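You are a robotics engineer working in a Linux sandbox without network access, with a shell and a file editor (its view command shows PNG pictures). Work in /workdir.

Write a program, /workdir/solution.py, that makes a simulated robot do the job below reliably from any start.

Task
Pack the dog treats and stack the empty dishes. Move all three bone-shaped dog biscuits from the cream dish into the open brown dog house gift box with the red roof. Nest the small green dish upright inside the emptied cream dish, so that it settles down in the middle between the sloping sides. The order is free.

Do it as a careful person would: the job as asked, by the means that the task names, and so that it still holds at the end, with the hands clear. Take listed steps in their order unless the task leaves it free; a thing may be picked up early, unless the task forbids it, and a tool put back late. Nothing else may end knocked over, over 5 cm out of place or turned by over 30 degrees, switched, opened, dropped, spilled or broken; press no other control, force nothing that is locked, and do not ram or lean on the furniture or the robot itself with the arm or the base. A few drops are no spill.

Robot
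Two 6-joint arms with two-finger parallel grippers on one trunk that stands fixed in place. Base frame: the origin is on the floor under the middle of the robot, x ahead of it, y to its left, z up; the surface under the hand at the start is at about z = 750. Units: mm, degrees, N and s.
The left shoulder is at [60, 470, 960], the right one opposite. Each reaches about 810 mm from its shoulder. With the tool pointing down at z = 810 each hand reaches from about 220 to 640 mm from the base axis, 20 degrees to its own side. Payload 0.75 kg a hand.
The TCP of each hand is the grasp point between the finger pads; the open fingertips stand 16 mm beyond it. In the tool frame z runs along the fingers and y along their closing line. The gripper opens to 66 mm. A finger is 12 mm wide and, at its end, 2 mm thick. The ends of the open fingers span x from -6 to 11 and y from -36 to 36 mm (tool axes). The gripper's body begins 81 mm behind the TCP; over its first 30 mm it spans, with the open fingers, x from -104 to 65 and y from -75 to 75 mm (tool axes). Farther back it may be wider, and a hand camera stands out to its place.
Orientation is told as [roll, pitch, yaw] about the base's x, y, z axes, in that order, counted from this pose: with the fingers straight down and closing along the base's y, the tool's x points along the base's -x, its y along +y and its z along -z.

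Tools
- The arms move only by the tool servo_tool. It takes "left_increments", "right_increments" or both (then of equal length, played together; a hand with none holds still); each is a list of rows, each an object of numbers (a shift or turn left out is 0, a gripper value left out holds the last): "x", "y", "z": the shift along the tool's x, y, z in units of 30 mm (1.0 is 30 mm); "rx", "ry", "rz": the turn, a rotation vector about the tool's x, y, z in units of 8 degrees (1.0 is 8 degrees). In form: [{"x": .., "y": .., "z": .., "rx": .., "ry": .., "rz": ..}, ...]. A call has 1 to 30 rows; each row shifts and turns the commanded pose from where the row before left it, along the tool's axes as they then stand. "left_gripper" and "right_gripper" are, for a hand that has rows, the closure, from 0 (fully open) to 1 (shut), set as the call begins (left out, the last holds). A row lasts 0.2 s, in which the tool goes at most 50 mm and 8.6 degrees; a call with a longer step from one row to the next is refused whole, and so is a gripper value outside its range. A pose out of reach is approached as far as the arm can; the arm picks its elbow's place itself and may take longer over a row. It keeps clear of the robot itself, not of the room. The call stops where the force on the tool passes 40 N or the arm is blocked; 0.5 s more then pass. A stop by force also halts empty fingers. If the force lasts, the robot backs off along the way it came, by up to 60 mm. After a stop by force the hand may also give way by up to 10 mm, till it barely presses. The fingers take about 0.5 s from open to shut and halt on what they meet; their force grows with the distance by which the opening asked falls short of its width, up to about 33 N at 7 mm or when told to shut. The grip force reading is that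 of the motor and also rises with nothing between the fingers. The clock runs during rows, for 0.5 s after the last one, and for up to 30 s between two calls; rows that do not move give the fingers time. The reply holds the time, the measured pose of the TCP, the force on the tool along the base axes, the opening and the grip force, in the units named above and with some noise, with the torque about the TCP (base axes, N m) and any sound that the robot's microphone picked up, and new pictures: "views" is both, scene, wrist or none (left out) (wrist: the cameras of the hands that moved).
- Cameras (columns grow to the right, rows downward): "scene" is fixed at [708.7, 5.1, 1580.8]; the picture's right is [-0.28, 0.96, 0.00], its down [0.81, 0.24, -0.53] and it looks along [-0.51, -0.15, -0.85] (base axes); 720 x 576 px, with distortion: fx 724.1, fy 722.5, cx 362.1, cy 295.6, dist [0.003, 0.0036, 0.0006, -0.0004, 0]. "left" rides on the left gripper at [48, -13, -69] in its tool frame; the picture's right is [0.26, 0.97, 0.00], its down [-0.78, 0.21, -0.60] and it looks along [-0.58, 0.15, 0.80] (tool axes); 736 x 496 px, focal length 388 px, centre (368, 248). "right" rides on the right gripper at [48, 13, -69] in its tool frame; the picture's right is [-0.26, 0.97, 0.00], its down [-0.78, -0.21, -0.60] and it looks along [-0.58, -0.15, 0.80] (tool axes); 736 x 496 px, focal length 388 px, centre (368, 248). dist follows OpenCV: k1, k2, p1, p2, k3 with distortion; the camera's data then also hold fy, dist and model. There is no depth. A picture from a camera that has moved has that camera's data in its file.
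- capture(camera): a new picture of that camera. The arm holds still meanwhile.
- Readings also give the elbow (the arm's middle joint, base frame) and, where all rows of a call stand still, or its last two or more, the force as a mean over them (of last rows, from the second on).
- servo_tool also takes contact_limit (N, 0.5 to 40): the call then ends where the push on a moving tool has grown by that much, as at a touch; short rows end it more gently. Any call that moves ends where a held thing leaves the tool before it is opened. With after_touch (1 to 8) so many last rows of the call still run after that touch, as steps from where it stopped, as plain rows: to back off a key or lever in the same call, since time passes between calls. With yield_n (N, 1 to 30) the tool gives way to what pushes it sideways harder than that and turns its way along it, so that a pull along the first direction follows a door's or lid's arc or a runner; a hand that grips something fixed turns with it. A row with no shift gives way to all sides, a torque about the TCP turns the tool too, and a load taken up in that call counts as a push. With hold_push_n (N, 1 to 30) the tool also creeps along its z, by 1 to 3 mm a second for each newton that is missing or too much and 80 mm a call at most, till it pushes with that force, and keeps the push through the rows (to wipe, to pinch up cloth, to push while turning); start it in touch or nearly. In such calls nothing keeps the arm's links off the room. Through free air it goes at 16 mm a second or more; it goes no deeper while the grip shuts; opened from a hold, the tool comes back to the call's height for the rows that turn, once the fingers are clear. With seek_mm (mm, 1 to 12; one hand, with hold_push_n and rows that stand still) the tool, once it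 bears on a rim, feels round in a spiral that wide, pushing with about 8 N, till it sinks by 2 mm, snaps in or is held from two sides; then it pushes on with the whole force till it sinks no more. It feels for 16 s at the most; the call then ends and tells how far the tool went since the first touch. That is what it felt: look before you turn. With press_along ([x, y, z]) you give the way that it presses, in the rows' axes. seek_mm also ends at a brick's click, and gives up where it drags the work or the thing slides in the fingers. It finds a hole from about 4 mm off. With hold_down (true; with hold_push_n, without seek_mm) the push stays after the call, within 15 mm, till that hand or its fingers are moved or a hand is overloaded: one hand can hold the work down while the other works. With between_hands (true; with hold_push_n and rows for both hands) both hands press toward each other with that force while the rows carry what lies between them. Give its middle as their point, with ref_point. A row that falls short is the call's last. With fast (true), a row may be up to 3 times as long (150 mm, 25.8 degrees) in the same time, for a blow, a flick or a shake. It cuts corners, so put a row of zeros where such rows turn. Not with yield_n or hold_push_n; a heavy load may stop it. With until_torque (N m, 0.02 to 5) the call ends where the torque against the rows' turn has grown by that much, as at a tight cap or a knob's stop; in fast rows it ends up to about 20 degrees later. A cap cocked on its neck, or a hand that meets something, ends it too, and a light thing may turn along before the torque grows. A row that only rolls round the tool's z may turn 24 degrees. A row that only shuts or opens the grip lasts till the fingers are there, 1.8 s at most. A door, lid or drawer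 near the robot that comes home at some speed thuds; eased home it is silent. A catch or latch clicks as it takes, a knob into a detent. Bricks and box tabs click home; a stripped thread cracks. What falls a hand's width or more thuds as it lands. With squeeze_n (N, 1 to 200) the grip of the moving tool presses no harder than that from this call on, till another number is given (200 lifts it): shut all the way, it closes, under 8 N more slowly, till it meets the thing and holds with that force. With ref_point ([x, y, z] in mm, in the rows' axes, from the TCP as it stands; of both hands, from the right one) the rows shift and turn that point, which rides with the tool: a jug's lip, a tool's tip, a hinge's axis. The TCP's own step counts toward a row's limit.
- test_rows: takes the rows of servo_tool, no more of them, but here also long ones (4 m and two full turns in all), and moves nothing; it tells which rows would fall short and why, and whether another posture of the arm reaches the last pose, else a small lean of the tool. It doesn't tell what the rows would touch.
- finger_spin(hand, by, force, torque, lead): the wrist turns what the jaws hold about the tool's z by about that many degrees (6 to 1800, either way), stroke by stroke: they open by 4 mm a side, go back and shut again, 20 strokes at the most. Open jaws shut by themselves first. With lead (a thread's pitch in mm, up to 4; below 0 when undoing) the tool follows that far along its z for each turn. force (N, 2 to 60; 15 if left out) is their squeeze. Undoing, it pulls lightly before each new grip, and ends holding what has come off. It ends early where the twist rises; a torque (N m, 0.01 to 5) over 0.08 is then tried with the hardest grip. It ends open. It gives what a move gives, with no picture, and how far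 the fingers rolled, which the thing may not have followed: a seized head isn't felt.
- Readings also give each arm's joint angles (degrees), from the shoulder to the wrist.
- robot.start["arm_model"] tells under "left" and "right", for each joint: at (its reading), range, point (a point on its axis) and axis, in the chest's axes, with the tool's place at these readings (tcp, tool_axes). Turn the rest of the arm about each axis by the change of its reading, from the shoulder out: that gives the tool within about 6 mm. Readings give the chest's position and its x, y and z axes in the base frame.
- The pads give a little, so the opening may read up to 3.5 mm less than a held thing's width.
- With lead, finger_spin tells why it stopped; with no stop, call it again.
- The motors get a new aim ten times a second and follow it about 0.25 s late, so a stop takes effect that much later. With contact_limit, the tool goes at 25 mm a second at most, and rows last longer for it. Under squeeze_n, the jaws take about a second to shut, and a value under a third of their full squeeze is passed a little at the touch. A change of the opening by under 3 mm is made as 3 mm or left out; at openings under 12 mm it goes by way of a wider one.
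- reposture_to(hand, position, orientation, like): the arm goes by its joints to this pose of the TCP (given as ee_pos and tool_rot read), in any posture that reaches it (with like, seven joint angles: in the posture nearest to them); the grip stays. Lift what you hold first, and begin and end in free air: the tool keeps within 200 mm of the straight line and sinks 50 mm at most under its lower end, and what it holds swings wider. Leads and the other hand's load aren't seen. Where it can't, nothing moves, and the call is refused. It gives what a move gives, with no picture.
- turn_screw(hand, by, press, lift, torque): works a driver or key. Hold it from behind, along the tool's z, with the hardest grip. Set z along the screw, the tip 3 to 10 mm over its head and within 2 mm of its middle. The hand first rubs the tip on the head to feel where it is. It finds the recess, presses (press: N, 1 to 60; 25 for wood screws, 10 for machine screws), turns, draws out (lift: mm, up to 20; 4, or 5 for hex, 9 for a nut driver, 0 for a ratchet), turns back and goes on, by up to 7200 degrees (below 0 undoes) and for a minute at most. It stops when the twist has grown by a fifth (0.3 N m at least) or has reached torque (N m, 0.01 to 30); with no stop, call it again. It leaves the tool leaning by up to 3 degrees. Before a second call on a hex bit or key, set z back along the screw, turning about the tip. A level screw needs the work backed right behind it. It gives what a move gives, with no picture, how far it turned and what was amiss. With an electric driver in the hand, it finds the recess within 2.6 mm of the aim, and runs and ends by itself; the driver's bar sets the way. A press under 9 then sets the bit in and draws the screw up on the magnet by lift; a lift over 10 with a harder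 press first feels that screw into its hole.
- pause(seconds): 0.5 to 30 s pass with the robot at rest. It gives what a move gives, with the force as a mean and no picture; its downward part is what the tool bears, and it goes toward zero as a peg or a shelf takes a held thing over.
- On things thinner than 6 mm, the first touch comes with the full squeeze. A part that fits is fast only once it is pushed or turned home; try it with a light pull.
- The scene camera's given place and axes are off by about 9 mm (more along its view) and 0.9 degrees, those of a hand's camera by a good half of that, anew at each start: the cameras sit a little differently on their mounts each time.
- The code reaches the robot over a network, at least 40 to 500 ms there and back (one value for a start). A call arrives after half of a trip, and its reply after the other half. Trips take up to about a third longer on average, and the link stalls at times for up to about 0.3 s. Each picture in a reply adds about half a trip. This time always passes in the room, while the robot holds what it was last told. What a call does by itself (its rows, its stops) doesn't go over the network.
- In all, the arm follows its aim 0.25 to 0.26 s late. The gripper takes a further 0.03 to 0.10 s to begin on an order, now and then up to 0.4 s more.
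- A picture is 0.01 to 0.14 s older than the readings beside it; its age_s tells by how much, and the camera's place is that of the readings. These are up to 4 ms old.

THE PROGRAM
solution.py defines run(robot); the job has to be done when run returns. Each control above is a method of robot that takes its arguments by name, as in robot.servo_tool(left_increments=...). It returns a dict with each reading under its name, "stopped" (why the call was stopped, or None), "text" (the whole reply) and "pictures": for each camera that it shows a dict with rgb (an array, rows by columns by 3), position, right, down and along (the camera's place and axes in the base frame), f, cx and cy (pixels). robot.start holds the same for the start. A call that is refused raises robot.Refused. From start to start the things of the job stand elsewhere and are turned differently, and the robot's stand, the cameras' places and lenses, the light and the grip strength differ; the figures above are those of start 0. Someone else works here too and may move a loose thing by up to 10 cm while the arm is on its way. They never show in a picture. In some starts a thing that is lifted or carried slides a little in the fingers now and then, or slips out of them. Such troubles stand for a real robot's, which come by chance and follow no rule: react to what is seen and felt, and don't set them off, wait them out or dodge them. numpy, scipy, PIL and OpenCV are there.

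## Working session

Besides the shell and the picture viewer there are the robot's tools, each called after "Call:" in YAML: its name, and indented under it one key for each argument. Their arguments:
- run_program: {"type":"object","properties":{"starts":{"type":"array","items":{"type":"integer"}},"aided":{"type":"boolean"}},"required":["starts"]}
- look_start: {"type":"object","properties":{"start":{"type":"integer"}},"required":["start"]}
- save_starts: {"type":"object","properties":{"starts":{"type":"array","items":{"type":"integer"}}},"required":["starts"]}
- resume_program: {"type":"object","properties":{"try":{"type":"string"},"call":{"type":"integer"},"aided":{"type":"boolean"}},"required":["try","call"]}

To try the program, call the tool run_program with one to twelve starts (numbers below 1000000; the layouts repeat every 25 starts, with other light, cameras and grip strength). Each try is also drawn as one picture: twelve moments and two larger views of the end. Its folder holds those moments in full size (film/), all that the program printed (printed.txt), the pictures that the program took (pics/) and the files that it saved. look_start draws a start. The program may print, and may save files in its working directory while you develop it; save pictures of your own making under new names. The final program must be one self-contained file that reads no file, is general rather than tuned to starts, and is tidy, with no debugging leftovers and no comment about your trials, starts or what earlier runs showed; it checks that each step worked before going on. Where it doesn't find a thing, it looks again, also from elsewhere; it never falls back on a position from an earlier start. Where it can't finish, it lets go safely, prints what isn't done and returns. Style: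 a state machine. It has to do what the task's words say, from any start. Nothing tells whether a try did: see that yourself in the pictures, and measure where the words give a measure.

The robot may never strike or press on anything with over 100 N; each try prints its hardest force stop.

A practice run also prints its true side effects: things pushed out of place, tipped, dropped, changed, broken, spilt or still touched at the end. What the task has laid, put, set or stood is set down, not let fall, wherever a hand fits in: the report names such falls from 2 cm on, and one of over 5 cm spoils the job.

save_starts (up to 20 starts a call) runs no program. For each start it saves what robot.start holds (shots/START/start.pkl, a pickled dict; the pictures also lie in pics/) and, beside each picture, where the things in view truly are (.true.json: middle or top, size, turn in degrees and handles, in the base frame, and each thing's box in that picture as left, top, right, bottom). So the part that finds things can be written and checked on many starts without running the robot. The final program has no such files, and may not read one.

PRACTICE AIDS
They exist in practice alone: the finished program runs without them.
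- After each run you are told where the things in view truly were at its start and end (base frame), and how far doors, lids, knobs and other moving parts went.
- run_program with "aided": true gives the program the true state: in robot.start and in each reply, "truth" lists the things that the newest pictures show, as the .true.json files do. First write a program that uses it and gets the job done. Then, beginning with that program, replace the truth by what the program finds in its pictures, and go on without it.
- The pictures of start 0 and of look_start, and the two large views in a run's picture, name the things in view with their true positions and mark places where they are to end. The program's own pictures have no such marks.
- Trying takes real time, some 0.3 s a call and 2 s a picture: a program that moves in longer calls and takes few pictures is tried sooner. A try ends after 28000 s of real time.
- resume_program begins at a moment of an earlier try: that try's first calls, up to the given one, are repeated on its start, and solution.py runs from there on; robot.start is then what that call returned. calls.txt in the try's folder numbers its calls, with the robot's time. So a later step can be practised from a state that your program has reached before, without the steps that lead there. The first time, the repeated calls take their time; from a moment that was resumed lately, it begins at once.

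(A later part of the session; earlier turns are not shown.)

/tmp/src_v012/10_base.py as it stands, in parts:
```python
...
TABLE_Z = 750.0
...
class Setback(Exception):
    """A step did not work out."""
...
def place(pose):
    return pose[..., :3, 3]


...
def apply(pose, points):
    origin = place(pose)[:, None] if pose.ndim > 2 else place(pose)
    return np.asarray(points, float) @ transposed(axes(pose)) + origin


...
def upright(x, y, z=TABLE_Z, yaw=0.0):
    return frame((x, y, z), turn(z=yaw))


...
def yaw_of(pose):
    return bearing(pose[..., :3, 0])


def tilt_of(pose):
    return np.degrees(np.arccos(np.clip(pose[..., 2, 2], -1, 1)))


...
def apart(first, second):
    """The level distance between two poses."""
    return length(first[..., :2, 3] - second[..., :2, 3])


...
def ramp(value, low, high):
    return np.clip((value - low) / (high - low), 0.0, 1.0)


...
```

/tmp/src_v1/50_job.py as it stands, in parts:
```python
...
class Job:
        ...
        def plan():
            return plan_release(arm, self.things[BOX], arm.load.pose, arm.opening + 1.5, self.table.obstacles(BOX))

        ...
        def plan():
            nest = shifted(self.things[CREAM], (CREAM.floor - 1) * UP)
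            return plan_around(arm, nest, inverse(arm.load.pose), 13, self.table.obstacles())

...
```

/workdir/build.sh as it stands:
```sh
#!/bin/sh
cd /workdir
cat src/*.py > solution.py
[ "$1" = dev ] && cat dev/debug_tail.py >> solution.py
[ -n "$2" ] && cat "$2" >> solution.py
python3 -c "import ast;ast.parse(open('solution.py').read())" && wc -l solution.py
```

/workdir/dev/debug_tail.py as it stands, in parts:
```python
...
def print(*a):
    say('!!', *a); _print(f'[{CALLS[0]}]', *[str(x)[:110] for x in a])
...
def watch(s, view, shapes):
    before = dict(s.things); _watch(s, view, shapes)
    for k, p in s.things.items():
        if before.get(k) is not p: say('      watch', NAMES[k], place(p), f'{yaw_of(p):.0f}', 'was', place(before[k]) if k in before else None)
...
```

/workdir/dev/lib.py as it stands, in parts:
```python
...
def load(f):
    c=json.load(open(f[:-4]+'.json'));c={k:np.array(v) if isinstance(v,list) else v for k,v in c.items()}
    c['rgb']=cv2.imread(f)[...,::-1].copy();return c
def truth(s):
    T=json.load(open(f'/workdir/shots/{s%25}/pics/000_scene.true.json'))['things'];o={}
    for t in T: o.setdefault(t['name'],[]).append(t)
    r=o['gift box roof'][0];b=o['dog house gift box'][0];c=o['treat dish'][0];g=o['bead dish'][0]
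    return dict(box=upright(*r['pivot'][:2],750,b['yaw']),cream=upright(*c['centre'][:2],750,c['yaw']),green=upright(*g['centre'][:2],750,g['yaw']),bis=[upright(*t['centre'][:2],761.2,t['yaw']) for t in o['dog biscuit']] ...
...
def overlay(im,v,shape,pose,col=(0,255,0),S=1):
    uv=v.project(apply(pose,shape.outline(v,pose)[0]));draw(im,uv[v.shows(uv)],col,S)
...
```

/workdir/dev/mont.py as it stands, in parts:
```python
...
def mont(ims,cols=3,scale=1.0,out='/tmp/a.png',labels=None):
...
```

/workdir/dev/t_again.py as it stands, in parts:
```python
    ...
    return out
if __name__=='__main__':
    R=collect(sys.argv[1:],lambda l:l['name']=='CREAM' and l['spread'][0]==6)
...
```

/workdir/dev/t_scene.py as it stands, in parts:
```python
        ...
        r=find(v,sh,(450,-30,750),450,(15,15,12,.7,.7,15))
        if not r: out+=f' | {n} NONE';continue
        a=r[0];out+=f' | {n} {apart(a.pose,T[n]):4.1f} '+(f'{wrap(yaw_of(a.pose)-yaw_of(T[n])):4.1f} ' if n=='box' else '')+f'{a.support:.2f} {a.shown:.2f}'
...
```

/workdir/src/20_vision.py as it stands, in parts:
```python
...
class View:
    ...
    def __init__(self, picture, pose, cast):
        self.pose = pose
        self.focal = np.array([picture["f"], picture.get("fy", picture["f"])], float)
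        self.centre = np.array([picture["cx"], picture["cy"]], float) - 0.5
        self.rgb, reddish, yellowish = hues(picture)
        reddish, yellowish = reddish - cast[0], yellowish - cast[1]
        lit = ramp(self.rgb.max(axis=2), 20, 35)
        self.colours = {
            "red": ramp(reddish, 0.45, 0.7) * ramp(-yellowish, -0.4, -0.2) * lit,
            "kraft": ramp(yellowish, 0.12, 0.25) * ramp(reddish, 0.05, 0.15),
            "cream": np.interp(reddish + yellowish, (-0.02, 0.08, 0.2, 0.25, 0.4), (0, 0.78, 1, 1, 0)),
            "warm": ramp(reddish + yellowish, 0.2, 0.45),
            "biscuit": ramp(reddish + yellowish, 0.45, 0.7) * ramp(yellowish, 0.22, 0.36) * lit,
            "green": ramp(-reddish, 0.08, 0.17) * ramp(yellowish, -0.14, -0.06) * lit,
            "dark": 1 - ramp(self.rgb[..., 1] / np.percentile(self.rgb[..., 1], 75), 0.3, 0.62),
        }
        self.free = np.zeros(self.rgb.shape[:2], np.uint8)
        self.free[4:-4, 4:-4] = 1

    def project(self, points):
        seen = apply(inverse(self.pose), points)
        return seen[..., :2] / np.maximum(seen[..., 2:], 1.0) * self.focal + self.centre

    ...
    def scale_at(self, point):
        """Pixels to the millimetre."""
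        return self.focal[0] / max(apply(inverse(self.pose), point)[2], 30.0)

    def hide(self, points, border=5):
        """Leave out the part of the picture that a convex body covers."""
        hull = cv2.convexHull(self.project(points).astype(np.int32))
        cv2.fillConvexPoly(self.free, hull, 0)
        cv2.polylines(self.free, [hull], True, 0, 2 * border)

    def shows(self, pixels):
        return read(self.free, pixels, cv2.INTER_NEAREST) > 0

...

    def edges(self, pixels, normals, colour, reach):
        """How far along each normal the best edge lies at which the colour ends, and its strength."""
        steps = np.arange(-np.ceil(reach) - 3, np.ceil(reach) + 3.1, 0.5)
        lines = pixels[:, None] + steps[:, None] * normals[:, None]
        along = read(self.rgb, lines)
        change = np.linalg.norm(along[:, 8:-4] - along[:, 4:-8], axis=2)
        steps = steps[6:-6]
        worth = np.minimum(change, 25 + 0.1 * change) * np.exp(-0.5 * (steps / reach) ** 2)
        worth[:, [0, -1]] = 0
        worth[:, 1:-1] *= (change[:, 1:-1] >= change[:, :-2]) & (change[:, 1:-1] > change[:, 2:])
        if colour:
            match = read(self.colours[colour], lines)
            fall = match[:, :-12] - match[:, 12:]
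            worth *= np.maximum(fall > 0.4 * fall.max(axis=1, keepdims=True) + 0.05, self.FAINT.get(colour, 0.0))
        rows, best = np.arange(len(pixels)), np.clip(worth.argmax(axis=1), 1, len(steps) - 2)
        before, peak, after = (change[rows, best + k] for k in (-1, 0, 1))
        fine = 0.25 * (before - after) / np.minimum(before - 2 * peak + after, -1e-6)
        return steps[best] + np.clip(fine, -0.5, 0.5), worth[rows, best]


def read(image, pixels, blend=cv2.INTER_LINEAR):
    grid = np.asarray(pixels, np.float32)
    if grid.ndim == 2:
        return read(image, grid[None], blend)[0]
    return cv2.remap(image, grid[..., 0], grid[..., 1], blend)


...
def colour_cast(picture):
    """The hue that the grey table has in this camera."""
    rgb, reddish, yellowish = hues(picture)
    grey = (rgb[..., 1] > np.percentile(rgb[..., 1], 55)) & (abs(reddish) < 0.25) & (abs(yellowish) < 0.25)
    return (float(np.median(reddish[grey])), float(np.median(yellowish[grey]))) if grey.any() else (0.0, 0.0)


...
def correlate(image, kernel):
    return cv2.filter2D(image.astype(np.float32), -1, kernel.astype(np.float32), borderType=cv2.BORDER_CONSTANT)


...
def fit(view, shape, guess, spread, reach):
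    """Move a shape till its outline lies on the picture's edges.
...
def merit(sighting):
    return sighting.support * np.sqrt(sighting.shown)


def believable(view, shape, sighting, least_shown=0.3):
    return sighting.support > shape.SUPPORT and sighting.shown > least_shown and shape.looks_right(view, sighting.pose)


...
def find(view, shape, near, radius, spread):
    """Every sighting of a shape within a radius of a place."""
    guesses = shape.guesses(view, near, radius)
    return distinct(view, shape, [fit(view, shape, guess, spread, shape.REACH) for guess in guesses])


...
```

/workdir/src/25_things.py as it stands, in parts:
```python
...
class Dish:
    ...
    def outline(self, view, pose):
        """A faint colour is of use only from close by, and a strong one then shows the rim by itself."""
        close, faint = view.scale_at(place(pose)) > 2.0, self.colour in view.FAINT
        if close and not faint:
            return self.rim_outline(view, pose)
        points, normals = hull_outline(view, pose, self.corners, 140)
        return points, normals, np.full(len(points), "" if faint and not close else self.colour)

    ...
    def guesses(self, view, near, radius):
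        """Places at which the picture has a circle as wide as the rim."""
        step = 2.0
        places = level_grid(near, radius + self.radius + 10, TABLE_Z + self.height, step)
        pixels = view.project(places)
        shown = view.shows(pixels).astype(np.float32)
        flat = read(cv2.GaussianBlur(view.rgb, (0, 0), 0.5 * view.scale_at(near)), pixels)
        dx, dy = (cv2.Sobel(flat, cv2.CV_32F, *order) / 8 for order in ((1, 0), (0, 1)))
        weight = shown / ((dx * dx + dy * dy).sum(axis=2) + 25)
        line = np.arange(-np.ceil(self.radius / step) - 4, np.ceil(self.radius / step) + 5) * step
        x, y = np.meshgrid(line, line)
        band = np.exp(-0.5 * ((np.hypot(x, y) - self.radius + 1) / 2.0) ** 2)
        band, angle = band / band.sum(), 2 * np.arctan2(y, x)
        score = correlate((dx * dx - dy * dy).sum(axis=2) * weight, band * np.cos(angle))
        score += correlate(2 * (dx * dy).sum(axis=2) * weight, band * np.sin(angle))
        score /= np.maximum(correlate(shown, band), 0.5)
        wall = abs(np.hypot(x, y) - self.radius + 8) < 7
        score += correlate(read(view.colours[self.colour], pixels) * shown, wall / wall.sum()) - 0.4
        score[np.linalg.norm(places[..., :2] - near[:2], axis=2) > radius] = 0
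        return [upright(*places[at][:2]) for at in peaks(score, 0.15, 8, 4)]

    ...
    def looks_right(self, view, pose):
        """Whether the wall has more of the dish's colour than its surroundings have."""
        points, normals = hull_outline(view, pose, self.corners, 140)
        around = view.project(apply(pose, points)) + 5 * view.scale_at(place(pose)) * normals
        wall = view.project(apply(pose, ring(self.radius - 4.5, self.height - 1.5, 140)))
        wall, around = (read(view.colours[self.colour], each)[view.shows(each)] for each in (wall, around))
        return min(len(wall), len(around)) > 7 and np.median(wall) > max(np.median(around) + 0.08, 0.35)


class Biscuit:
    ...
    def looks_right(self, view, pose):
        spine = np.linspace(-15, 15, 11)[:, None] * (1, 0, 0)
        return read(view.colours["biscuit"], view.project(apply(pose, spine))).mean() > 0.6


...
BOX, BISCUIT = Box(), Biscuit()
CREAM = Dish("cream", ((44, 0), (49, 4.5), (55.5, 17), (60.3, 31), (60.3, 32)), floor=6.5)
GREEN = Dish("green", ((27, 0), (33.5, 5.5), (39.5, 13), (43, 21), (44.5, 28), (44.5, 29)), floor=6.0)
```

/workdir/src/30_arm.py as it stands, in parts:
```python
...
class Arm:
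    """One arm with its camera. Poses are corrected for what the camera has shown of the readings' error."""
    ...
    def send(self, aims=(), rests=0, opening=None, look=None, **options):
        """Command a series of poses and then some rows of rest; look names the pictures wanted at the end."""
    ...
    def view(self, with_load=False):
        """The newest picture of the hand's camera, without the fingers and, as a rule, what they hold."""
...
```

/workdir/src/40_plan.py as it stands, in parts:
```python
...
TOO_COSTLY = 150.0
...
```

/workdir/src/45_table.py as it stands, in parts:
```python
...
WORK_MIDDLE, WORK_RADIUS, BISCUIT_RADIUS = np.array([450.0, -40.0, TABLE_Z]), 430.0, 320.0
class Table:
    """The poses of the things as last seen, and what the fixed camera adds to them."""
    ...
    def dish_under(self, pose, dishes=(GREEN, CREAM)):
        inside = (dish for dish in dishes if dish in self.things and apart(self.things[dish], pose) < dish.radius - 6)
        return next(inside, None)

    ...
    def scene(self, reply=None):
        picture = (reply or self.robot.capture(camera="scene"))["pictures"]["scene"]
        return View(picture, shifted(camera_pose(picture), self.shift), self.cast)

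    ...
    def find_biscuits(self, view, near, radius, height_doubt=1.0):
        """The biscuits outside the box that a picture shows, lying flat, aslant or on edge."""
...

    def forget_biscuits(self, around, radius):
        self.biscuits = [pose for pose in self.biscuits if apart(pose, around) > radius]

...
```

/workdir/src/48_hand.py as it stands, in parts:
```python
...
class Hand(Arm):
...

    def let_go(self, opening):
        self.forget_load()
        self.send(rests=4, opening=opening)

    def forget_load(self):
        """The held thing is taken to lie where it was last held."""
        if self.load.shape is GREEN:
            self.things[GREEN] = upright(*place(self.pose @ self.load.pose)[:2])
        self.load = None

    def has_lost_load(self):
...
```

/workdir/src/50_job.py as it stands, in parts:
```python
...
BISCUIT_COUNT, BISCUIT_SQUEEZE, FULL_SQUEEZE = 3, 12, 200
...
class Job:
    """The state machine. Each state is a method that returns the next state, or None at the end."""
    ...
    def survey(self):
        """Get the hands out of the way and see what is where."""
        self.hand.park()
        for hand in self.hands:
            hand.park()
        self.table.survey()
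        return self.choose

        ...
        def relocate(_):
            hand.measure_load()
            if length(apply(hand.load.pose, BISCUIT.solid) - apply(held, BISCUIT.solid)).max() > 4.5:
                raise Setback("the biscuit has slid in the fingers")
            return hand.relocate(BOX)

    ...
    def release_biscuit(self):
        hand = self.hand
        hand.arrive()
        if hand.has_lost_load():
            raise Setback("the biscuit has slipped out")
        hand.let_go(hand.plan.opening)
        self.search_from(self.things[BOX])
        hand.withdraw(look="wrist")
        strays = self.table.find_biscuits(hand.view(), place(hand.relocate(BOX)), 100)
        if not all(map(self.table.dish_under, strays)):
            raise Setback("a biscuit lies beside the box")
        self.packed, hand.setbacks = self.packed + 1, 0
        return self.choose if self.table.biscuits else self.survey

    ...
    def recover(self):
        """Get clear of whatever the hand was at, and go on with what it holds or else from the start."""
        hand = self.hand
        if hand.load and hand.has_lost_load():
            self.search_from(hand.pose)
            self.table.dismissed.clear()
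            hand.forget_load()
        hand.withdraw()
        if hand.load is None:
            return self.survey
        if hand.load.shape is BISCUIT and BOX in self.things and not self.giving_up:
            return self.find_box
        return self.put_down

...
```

View /tmp/a.png

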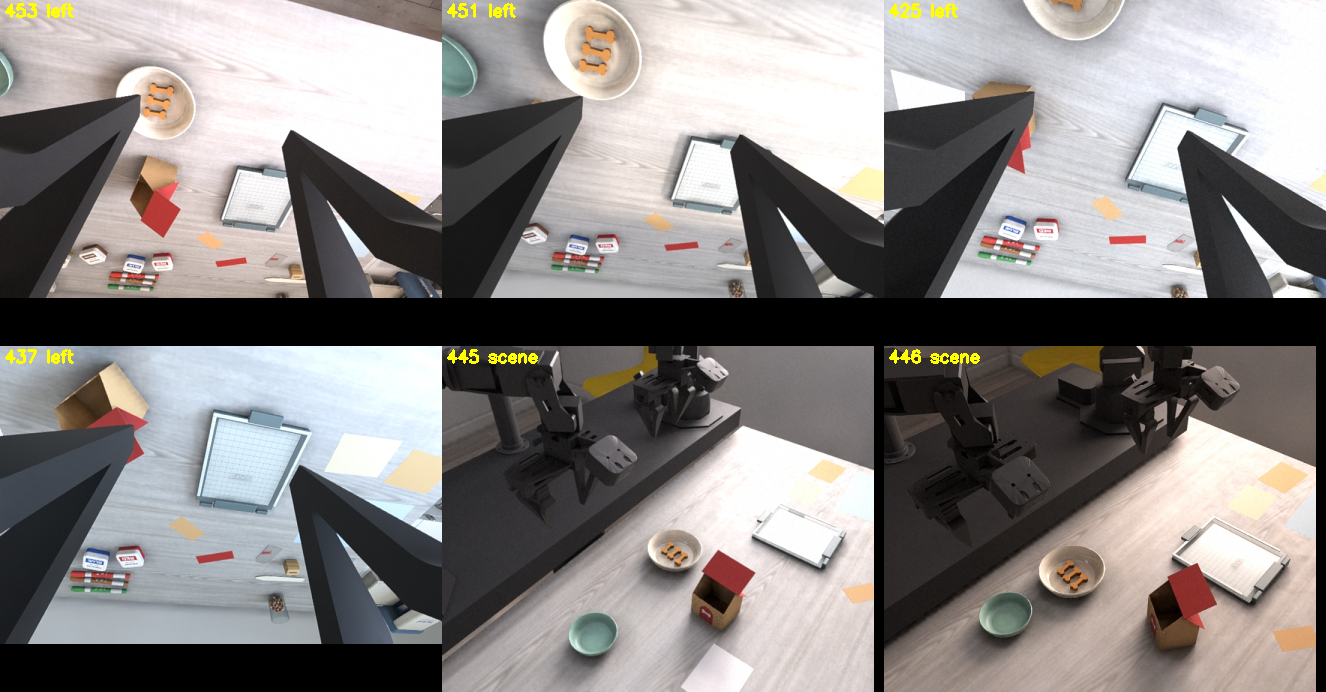

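```bash
cd /workdir; python3 - <<'E'
from dev.ed import sub
sub(20,'''        self.free = np.zeros(''','''        self.washed = ramp(self.rgb[..., 1], 235, 250)
        self.free = np.zeros(''')
sub(20,'''    def edges(self, pixels, normals, colour, reach):''','''    def match(self, colour, pixels, if_washed):
        """How well pixels have a colour. A faint one can't be told where the picture is washed out."""
        match = read(self.colours[colour], pixels)
        return match + (colour in self.FAINT) * read(self.washed, pixels) * (if_washed - match)

    def edges(self, pixels, normals, colour, reach):''')
sub(20,'''            match = read(self.colours[colour], lines)
            fall = match[:, :-12] - match[:, 12:]
''','''            fall = self.match(colour, lines[:, :-12], 1.0) - self.match(colour, lines[:, 12:], 0.0)
''')
sub(20,'''    grey = (rgb[..., 1] > np.percentile(rgb[..., 1], 55)) & (abs(reddish) < 0.25) & (abs(yellowish) < 0.25)
''','''    grey = (rgb[..., 1] > np.percentile(rgb[..., 1], 50)) & (rgb.max(axis=2) < 245)
    grey &= (abs(reddish) < 0.25) & (abs(yellowish) < 0.25)
''')
sub(20,'''    return sighting.support > shape.SUPPORT and sighting.shown > least_shown and shape.looks_right(view, sighting.pose)
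''','''    if sighting.support <= shape.SUPPORT or sighting.shown <= least_shown:
        return False
    return merit(sighting) > 0.8 or shape.looks_right(view, sighting.pose)
''')
sub(25,'''        close, faint = view.scale_at(place(pose)) > 2.0, self.colour in view.FAINT''','''        close, faint = view.is_close(pose), self.colour in view.FAINT''')
sub(20,'''    def hide(self, points, border=5):''','''    def is_close(self, pose):
        return self.scale_at(place(pose)) > 2.0

    def hide(self, points, border=5):''')
sub(25,'''        score += correlate(read(view.colours[self.colour], pixels) * shown, wall / wall.sum()) - 0.4''','''        score += correlate(view.match(self.colour, pixels, 0.5) * shown, wall / wall.sum()) - 0.4''')
sub(25,'''        """Whether the wall has more of the dish's colour than its surroundings have."""''','''        """Whether the wall has the dish's colour and, seen from afar, more of it than the surroundings have."""''')
sub(25,'''        wall, around = (read(view.colours[self.colour], each)[view.shows(each)] for each in (wall, around))
        return min(len(wall), len(around)) > 7 and np.median(wall) > max(np.median(around) + 0.08, 0.35)''','''        wall = view.match(self.colour, wall, 1.0)[view.shows(wall)]
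        around = view.match(self.colour, around, 0.0)[view.shows(around)]
        if min(len(wall), len(around)) < 8 or np.median(wall) < 0.35:
            return False
        return view.is_close(pose) or np.median(wall) > np.median(around) + 0.08''')
sub(48,'''    def let_go(self, opening):
        self.forget_load()
        self.send(rests=4, opening=opening)

    def forget_load(self):
        """The held thing is taken to lie where it was last held."""
        if self.load.shape is GREEN:
            self.things[GREEN] = upright(*place(self.pose @ self.load.pose)[:2])
        self.load = None
''','''    def let_go(self, opening):
        """Open the fingers. The dish is then taken to stand where it was last held."""
        if self.load.shape is GREEN:
            self.things[GREEN] = upright(*place(self.pose @ self.load.pose)[:2])
        self.load = None
        self.send(rests=4, opening=opening)
''')
sub(50,'''            hand.forget_load()
''','''            hand.let_go(hand.opening + 8)
''')
sub(50,'''        if not all(map(self.table.dish_under, strays)):''','''        if not all(map(self.table.is_accounted_for, strays)):''')
sub(45,'''    def forget_biscuits(self''','''    def is_accounted_for(self, biscuit):
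        return self.dish_under(biscuit) is not None or any(apart(biscuit, known) < 25 for known in self.biscuits)

    def forget_biscuits(self''')
E
cat > dev/t_start.py <<'E'
"""things found in the start pictures of all saved starts"""
from dev.lib import *
from multiprocessing import Pool
def one(d):
    s=int(d[6:]);st=pickle.load(open(f'{d}/start.pkl','rb'));T=truth(s);out=[]
    class R: start=st
    t=Table(R);t.survey(st)
    for n,sh in(('box',BOX),('cream',CREAM),('green',GREEN)):
        if sh not in t.things: out.append(f'{n} NONE')
        elif apart(t.things[sh],T[n])>35 or sh is BOX and abs(wrap(yaw_of(t.things[sh])-yaw_of(T[n])))>10: out.append(f'{n} OFF {apart(t.things[sh],T[n]):.0f}')
    e=[min(apart(a,b) for b in T['bis']) for a in t.biscuits]
    if sum(x<35 for x in e)!=3 or any(x>=35 for x in e): out.append(f'bis {np.round(e)}')
    for h in ('right','left'):
        a=Arm(R,h);v=a.view()
        for n,sh in(('box',BOX),('cream',CREAM),('green',GREEN)):
            if v.shows(v.project(apply(T[n],sh.corners))).mean()>.9:
                f=find(v,sh,place(T[n]),140,(15,15,8,4,4,15))
                if not f or f[0].support<.7 or apart(f[0].pose,T[n])>45: out.append(f'{h} {n} {[(round(x.support,2),round(apart(x.pose,T[n]))) for x in f]}')
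    return s,out
if __name__=='__main__':
    with Pool(2) as p:
        for s,o in p.imap(one,sorted(glob.glob('shots/*'),key=lambda d:int(d[6:]))):
            if o: print(s,'; '.join(o).replace('np.float64',''),flush=True)
E
time python3 -m dev.t_start
```

```text
3 bis [ 9. 15.  8. 14.]
18 bis [16.  7.  7. 13.]
37 bis [2. 1.]
404 bis [11. 21.]
417 bis [9. 9. 9. 8.]
418 bis [ 4.  4.  4. 14.]
421 bis [ 29.  26.  26. 476.]
424 bis [11. 11. 11. 18.]
427 bis [5. 4.]
432 bis [ 1.  2.  1. 16.]
433 cream OFF 46
436 bis [ 12.  11. 517.  11.]
442 bis [22. 21. 22. 34.]
443 bis [17. 17.]
450 bis [22. 21. 21. 11.]
461 bis [10. 24.]
462 bis [18. 18. 18.  5.]
475 bis [ 8.  8.  8. 10.]
476 bis [13. 13. 13.  9.]
478 bis [13. 26.]
real	1m11.954s
user	2m18.425s
sys	0m3.006s
```

```bash
cd /workdir; cat > dev/x.py <<'E'
from dev.lib import *
ims=[]
for s in (421,436,433):
    st=pickle.load(open(f'shots/{s}/start.pkl','rb'));T=truth(s)
    class R: start=st
    t=Table(R);t.survey(st);v=t.scene(st);im=st['pictures']['scene']['rgb'][...,::-1].copy()
    for sh,p in t.things.items(): overlay(im,v,sh,p);print(s,sh.name,place(p),place(T[sh.name.split()[0]]))
    for p in t.biscuits: overlay(im,v,BISCUIT,p,(255,0,255));print(place(p),fit(v,BISCUIT,p,(1,1,1,1,1,1),1).support,tilt_of(p))
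    ims.append(im)
mont(ims,3,0.75)
E
python3 -m dev.x
```

```text
421 box [499.6 107.2 750. ] [505.  83. 750.]
421 cream dish [288.1  80.2 750. ] [300.  50. 750.]
421 green dish [282.5 -75.8 750. ] [285. -95. 750.]
[268.5  81.3 760.8] 0.9655172413793104 0.02920471093929243
[311.9  73.5 760.9] 0.9271322155917257 0.019895099269189285
[290.1  77.3 760.8] 0.8926928390202851 0.016347861644898914
[ 763.2 -131.9  755.5] 0.9354838709677419 39.35702193805997
436 box [449.6 -34.2 750. ] [433. -22. 750.]
436 cream dish [309.1  45.8 750. ] [300.  50. 750.]
436 green dish [ 256.7 -229.3  750. ] [ 243. -220.  750.]
[332.6  39.5 760.8] 0.9482758620689655 0.03671820237181078
[289.1  47.9 760.8] 0.9310344827586207 0.039016998868714146
[ 789.3 -176.4  755.2] 1.0 34.32070714500827
[310.7  43.9 760.9] 0.8793103448275862 0.021606012427223372
433 box [523.9 -47.  750. ] [553. -33. 750.]
433 cream dish [339.9 -44.7 750. ] [350.   0. 750.]
433 green dish [ 302.3 -313.   750. ] [ 325. -296.  750.]
[308.7 -21.6 760.9] 0.9428987148483949 0.031058126257132022
[351.7 -29.4 760.9] 0.9310344827586207 0.033095417287840684
[330.2 -25.5 760.9] 0.8554114058678006 0.027727875576200194
```

View /tmp/a.png

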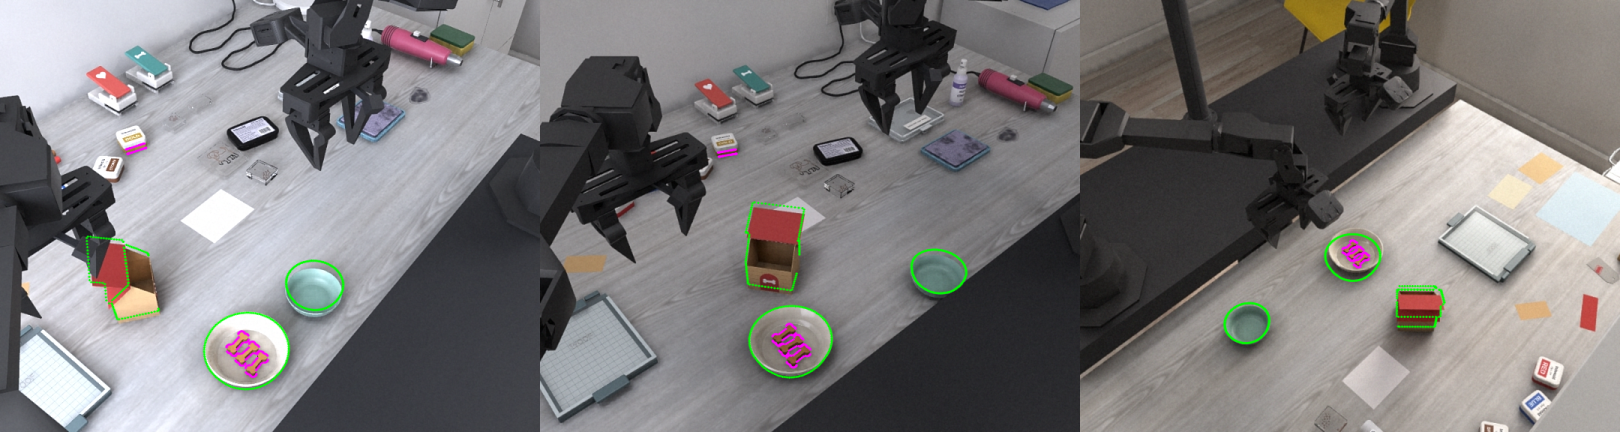

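```bash
cd /workdir; python3 - <<'E'
from dev.ed import sub
sub(45,'''WORK_MIDDLE, WORK_RADIUS, BISCUIT_RADIUS = np.array([450.0, -40.0, TABLE_Z]), 430.0, 320.0''','''WORK_MIDDLE, WORK_RADIUS = np.array([410.0, -40.0, TABLE_Z]), 430.0
# Loose biscuits are looked for as far as the hands reach, and beside the box once all have been let go in it.
BISCUIT_RADIUS, BESIDE_BOX = 295.0, 100.0''')
sub(45,'''    def survey(self, reply=None):
        view = self.scene(reply)
        self.watch(view, (BOX, CREAM, GREEN))
        found = self.find_biscuits(view, WORK_MIDDLE, BISCUIT_RADIUS)
''','''    def survey(self, reply=None, all_packed=False):
        view = self.scene(reply)
        self.watch(view, (BOX, CREAM, GREEN))
        if all_packed and BOX in self.things:
            found = self.find_biscuits(view, place(self.things[BOX]), BESIDE_BOX)
        else:
            found = self.find_biscuits(view, WORK_MIDDLE, BISCUIT_RADIUS)
''')
sub(50,'''        self.table.survey()
''','''        self.table.survey(all_packed=self.packed >= BISCUIT_COUNT)
''')
sub(50,'''        table, expected = self.table, self.table.biscuits[0]
''','''        table = self.table
        expected = next(filter(table.dish_under, table.biscuits), table.biscuits[0])
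''')
sub(50,'''        if hand.plan.cost > TOO_COSTLY:
            raise Setback("there is no safe grip on the biscuit")''','''        if hand.plan.cost > TOO_COSTLY:
            table.dismissed.append((BISCUIT, expected))
            raise Setback("there is no safe grip on the biscuit")''')
sub(50,'''place(hand.relocate(BOX)), 100)''','''place(hand.relocate(BOX)), BESIDE_BOX)''')
sub(50,'''        return self.choose if self.table.biscuits else self.survey

''','''        return self.choose if self.table.biscuits and self.packed < BISCUIT_COUNT else self.survey

''')
sub(45,'''        """Whether a hand has looked for such a thing at that place in vain."""''','''        """Whether a hand has gone for such a thing at that place in vain."""''')
E
cat > dev/force.py <<'E'

# ---- development: prefer the hand whose camera is the most overexposed
_use = Job.use_easiest
def use(s, costs):
    w = {h: (np.asarray(s.robot.start['pictures'][h.hand]['rgb']).max(2) >= 250).mean() for h in s.hands}
    bright = max(w, key=w.get)
    if w[bright] > 0.1 and costs[bright] < 140: costs = {**costs, bright: -40}
    return _use(s, costs)
Job.use_easiest = use
E
./build.sh dev dev/force.py
```

```text
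1727 solution.py
```

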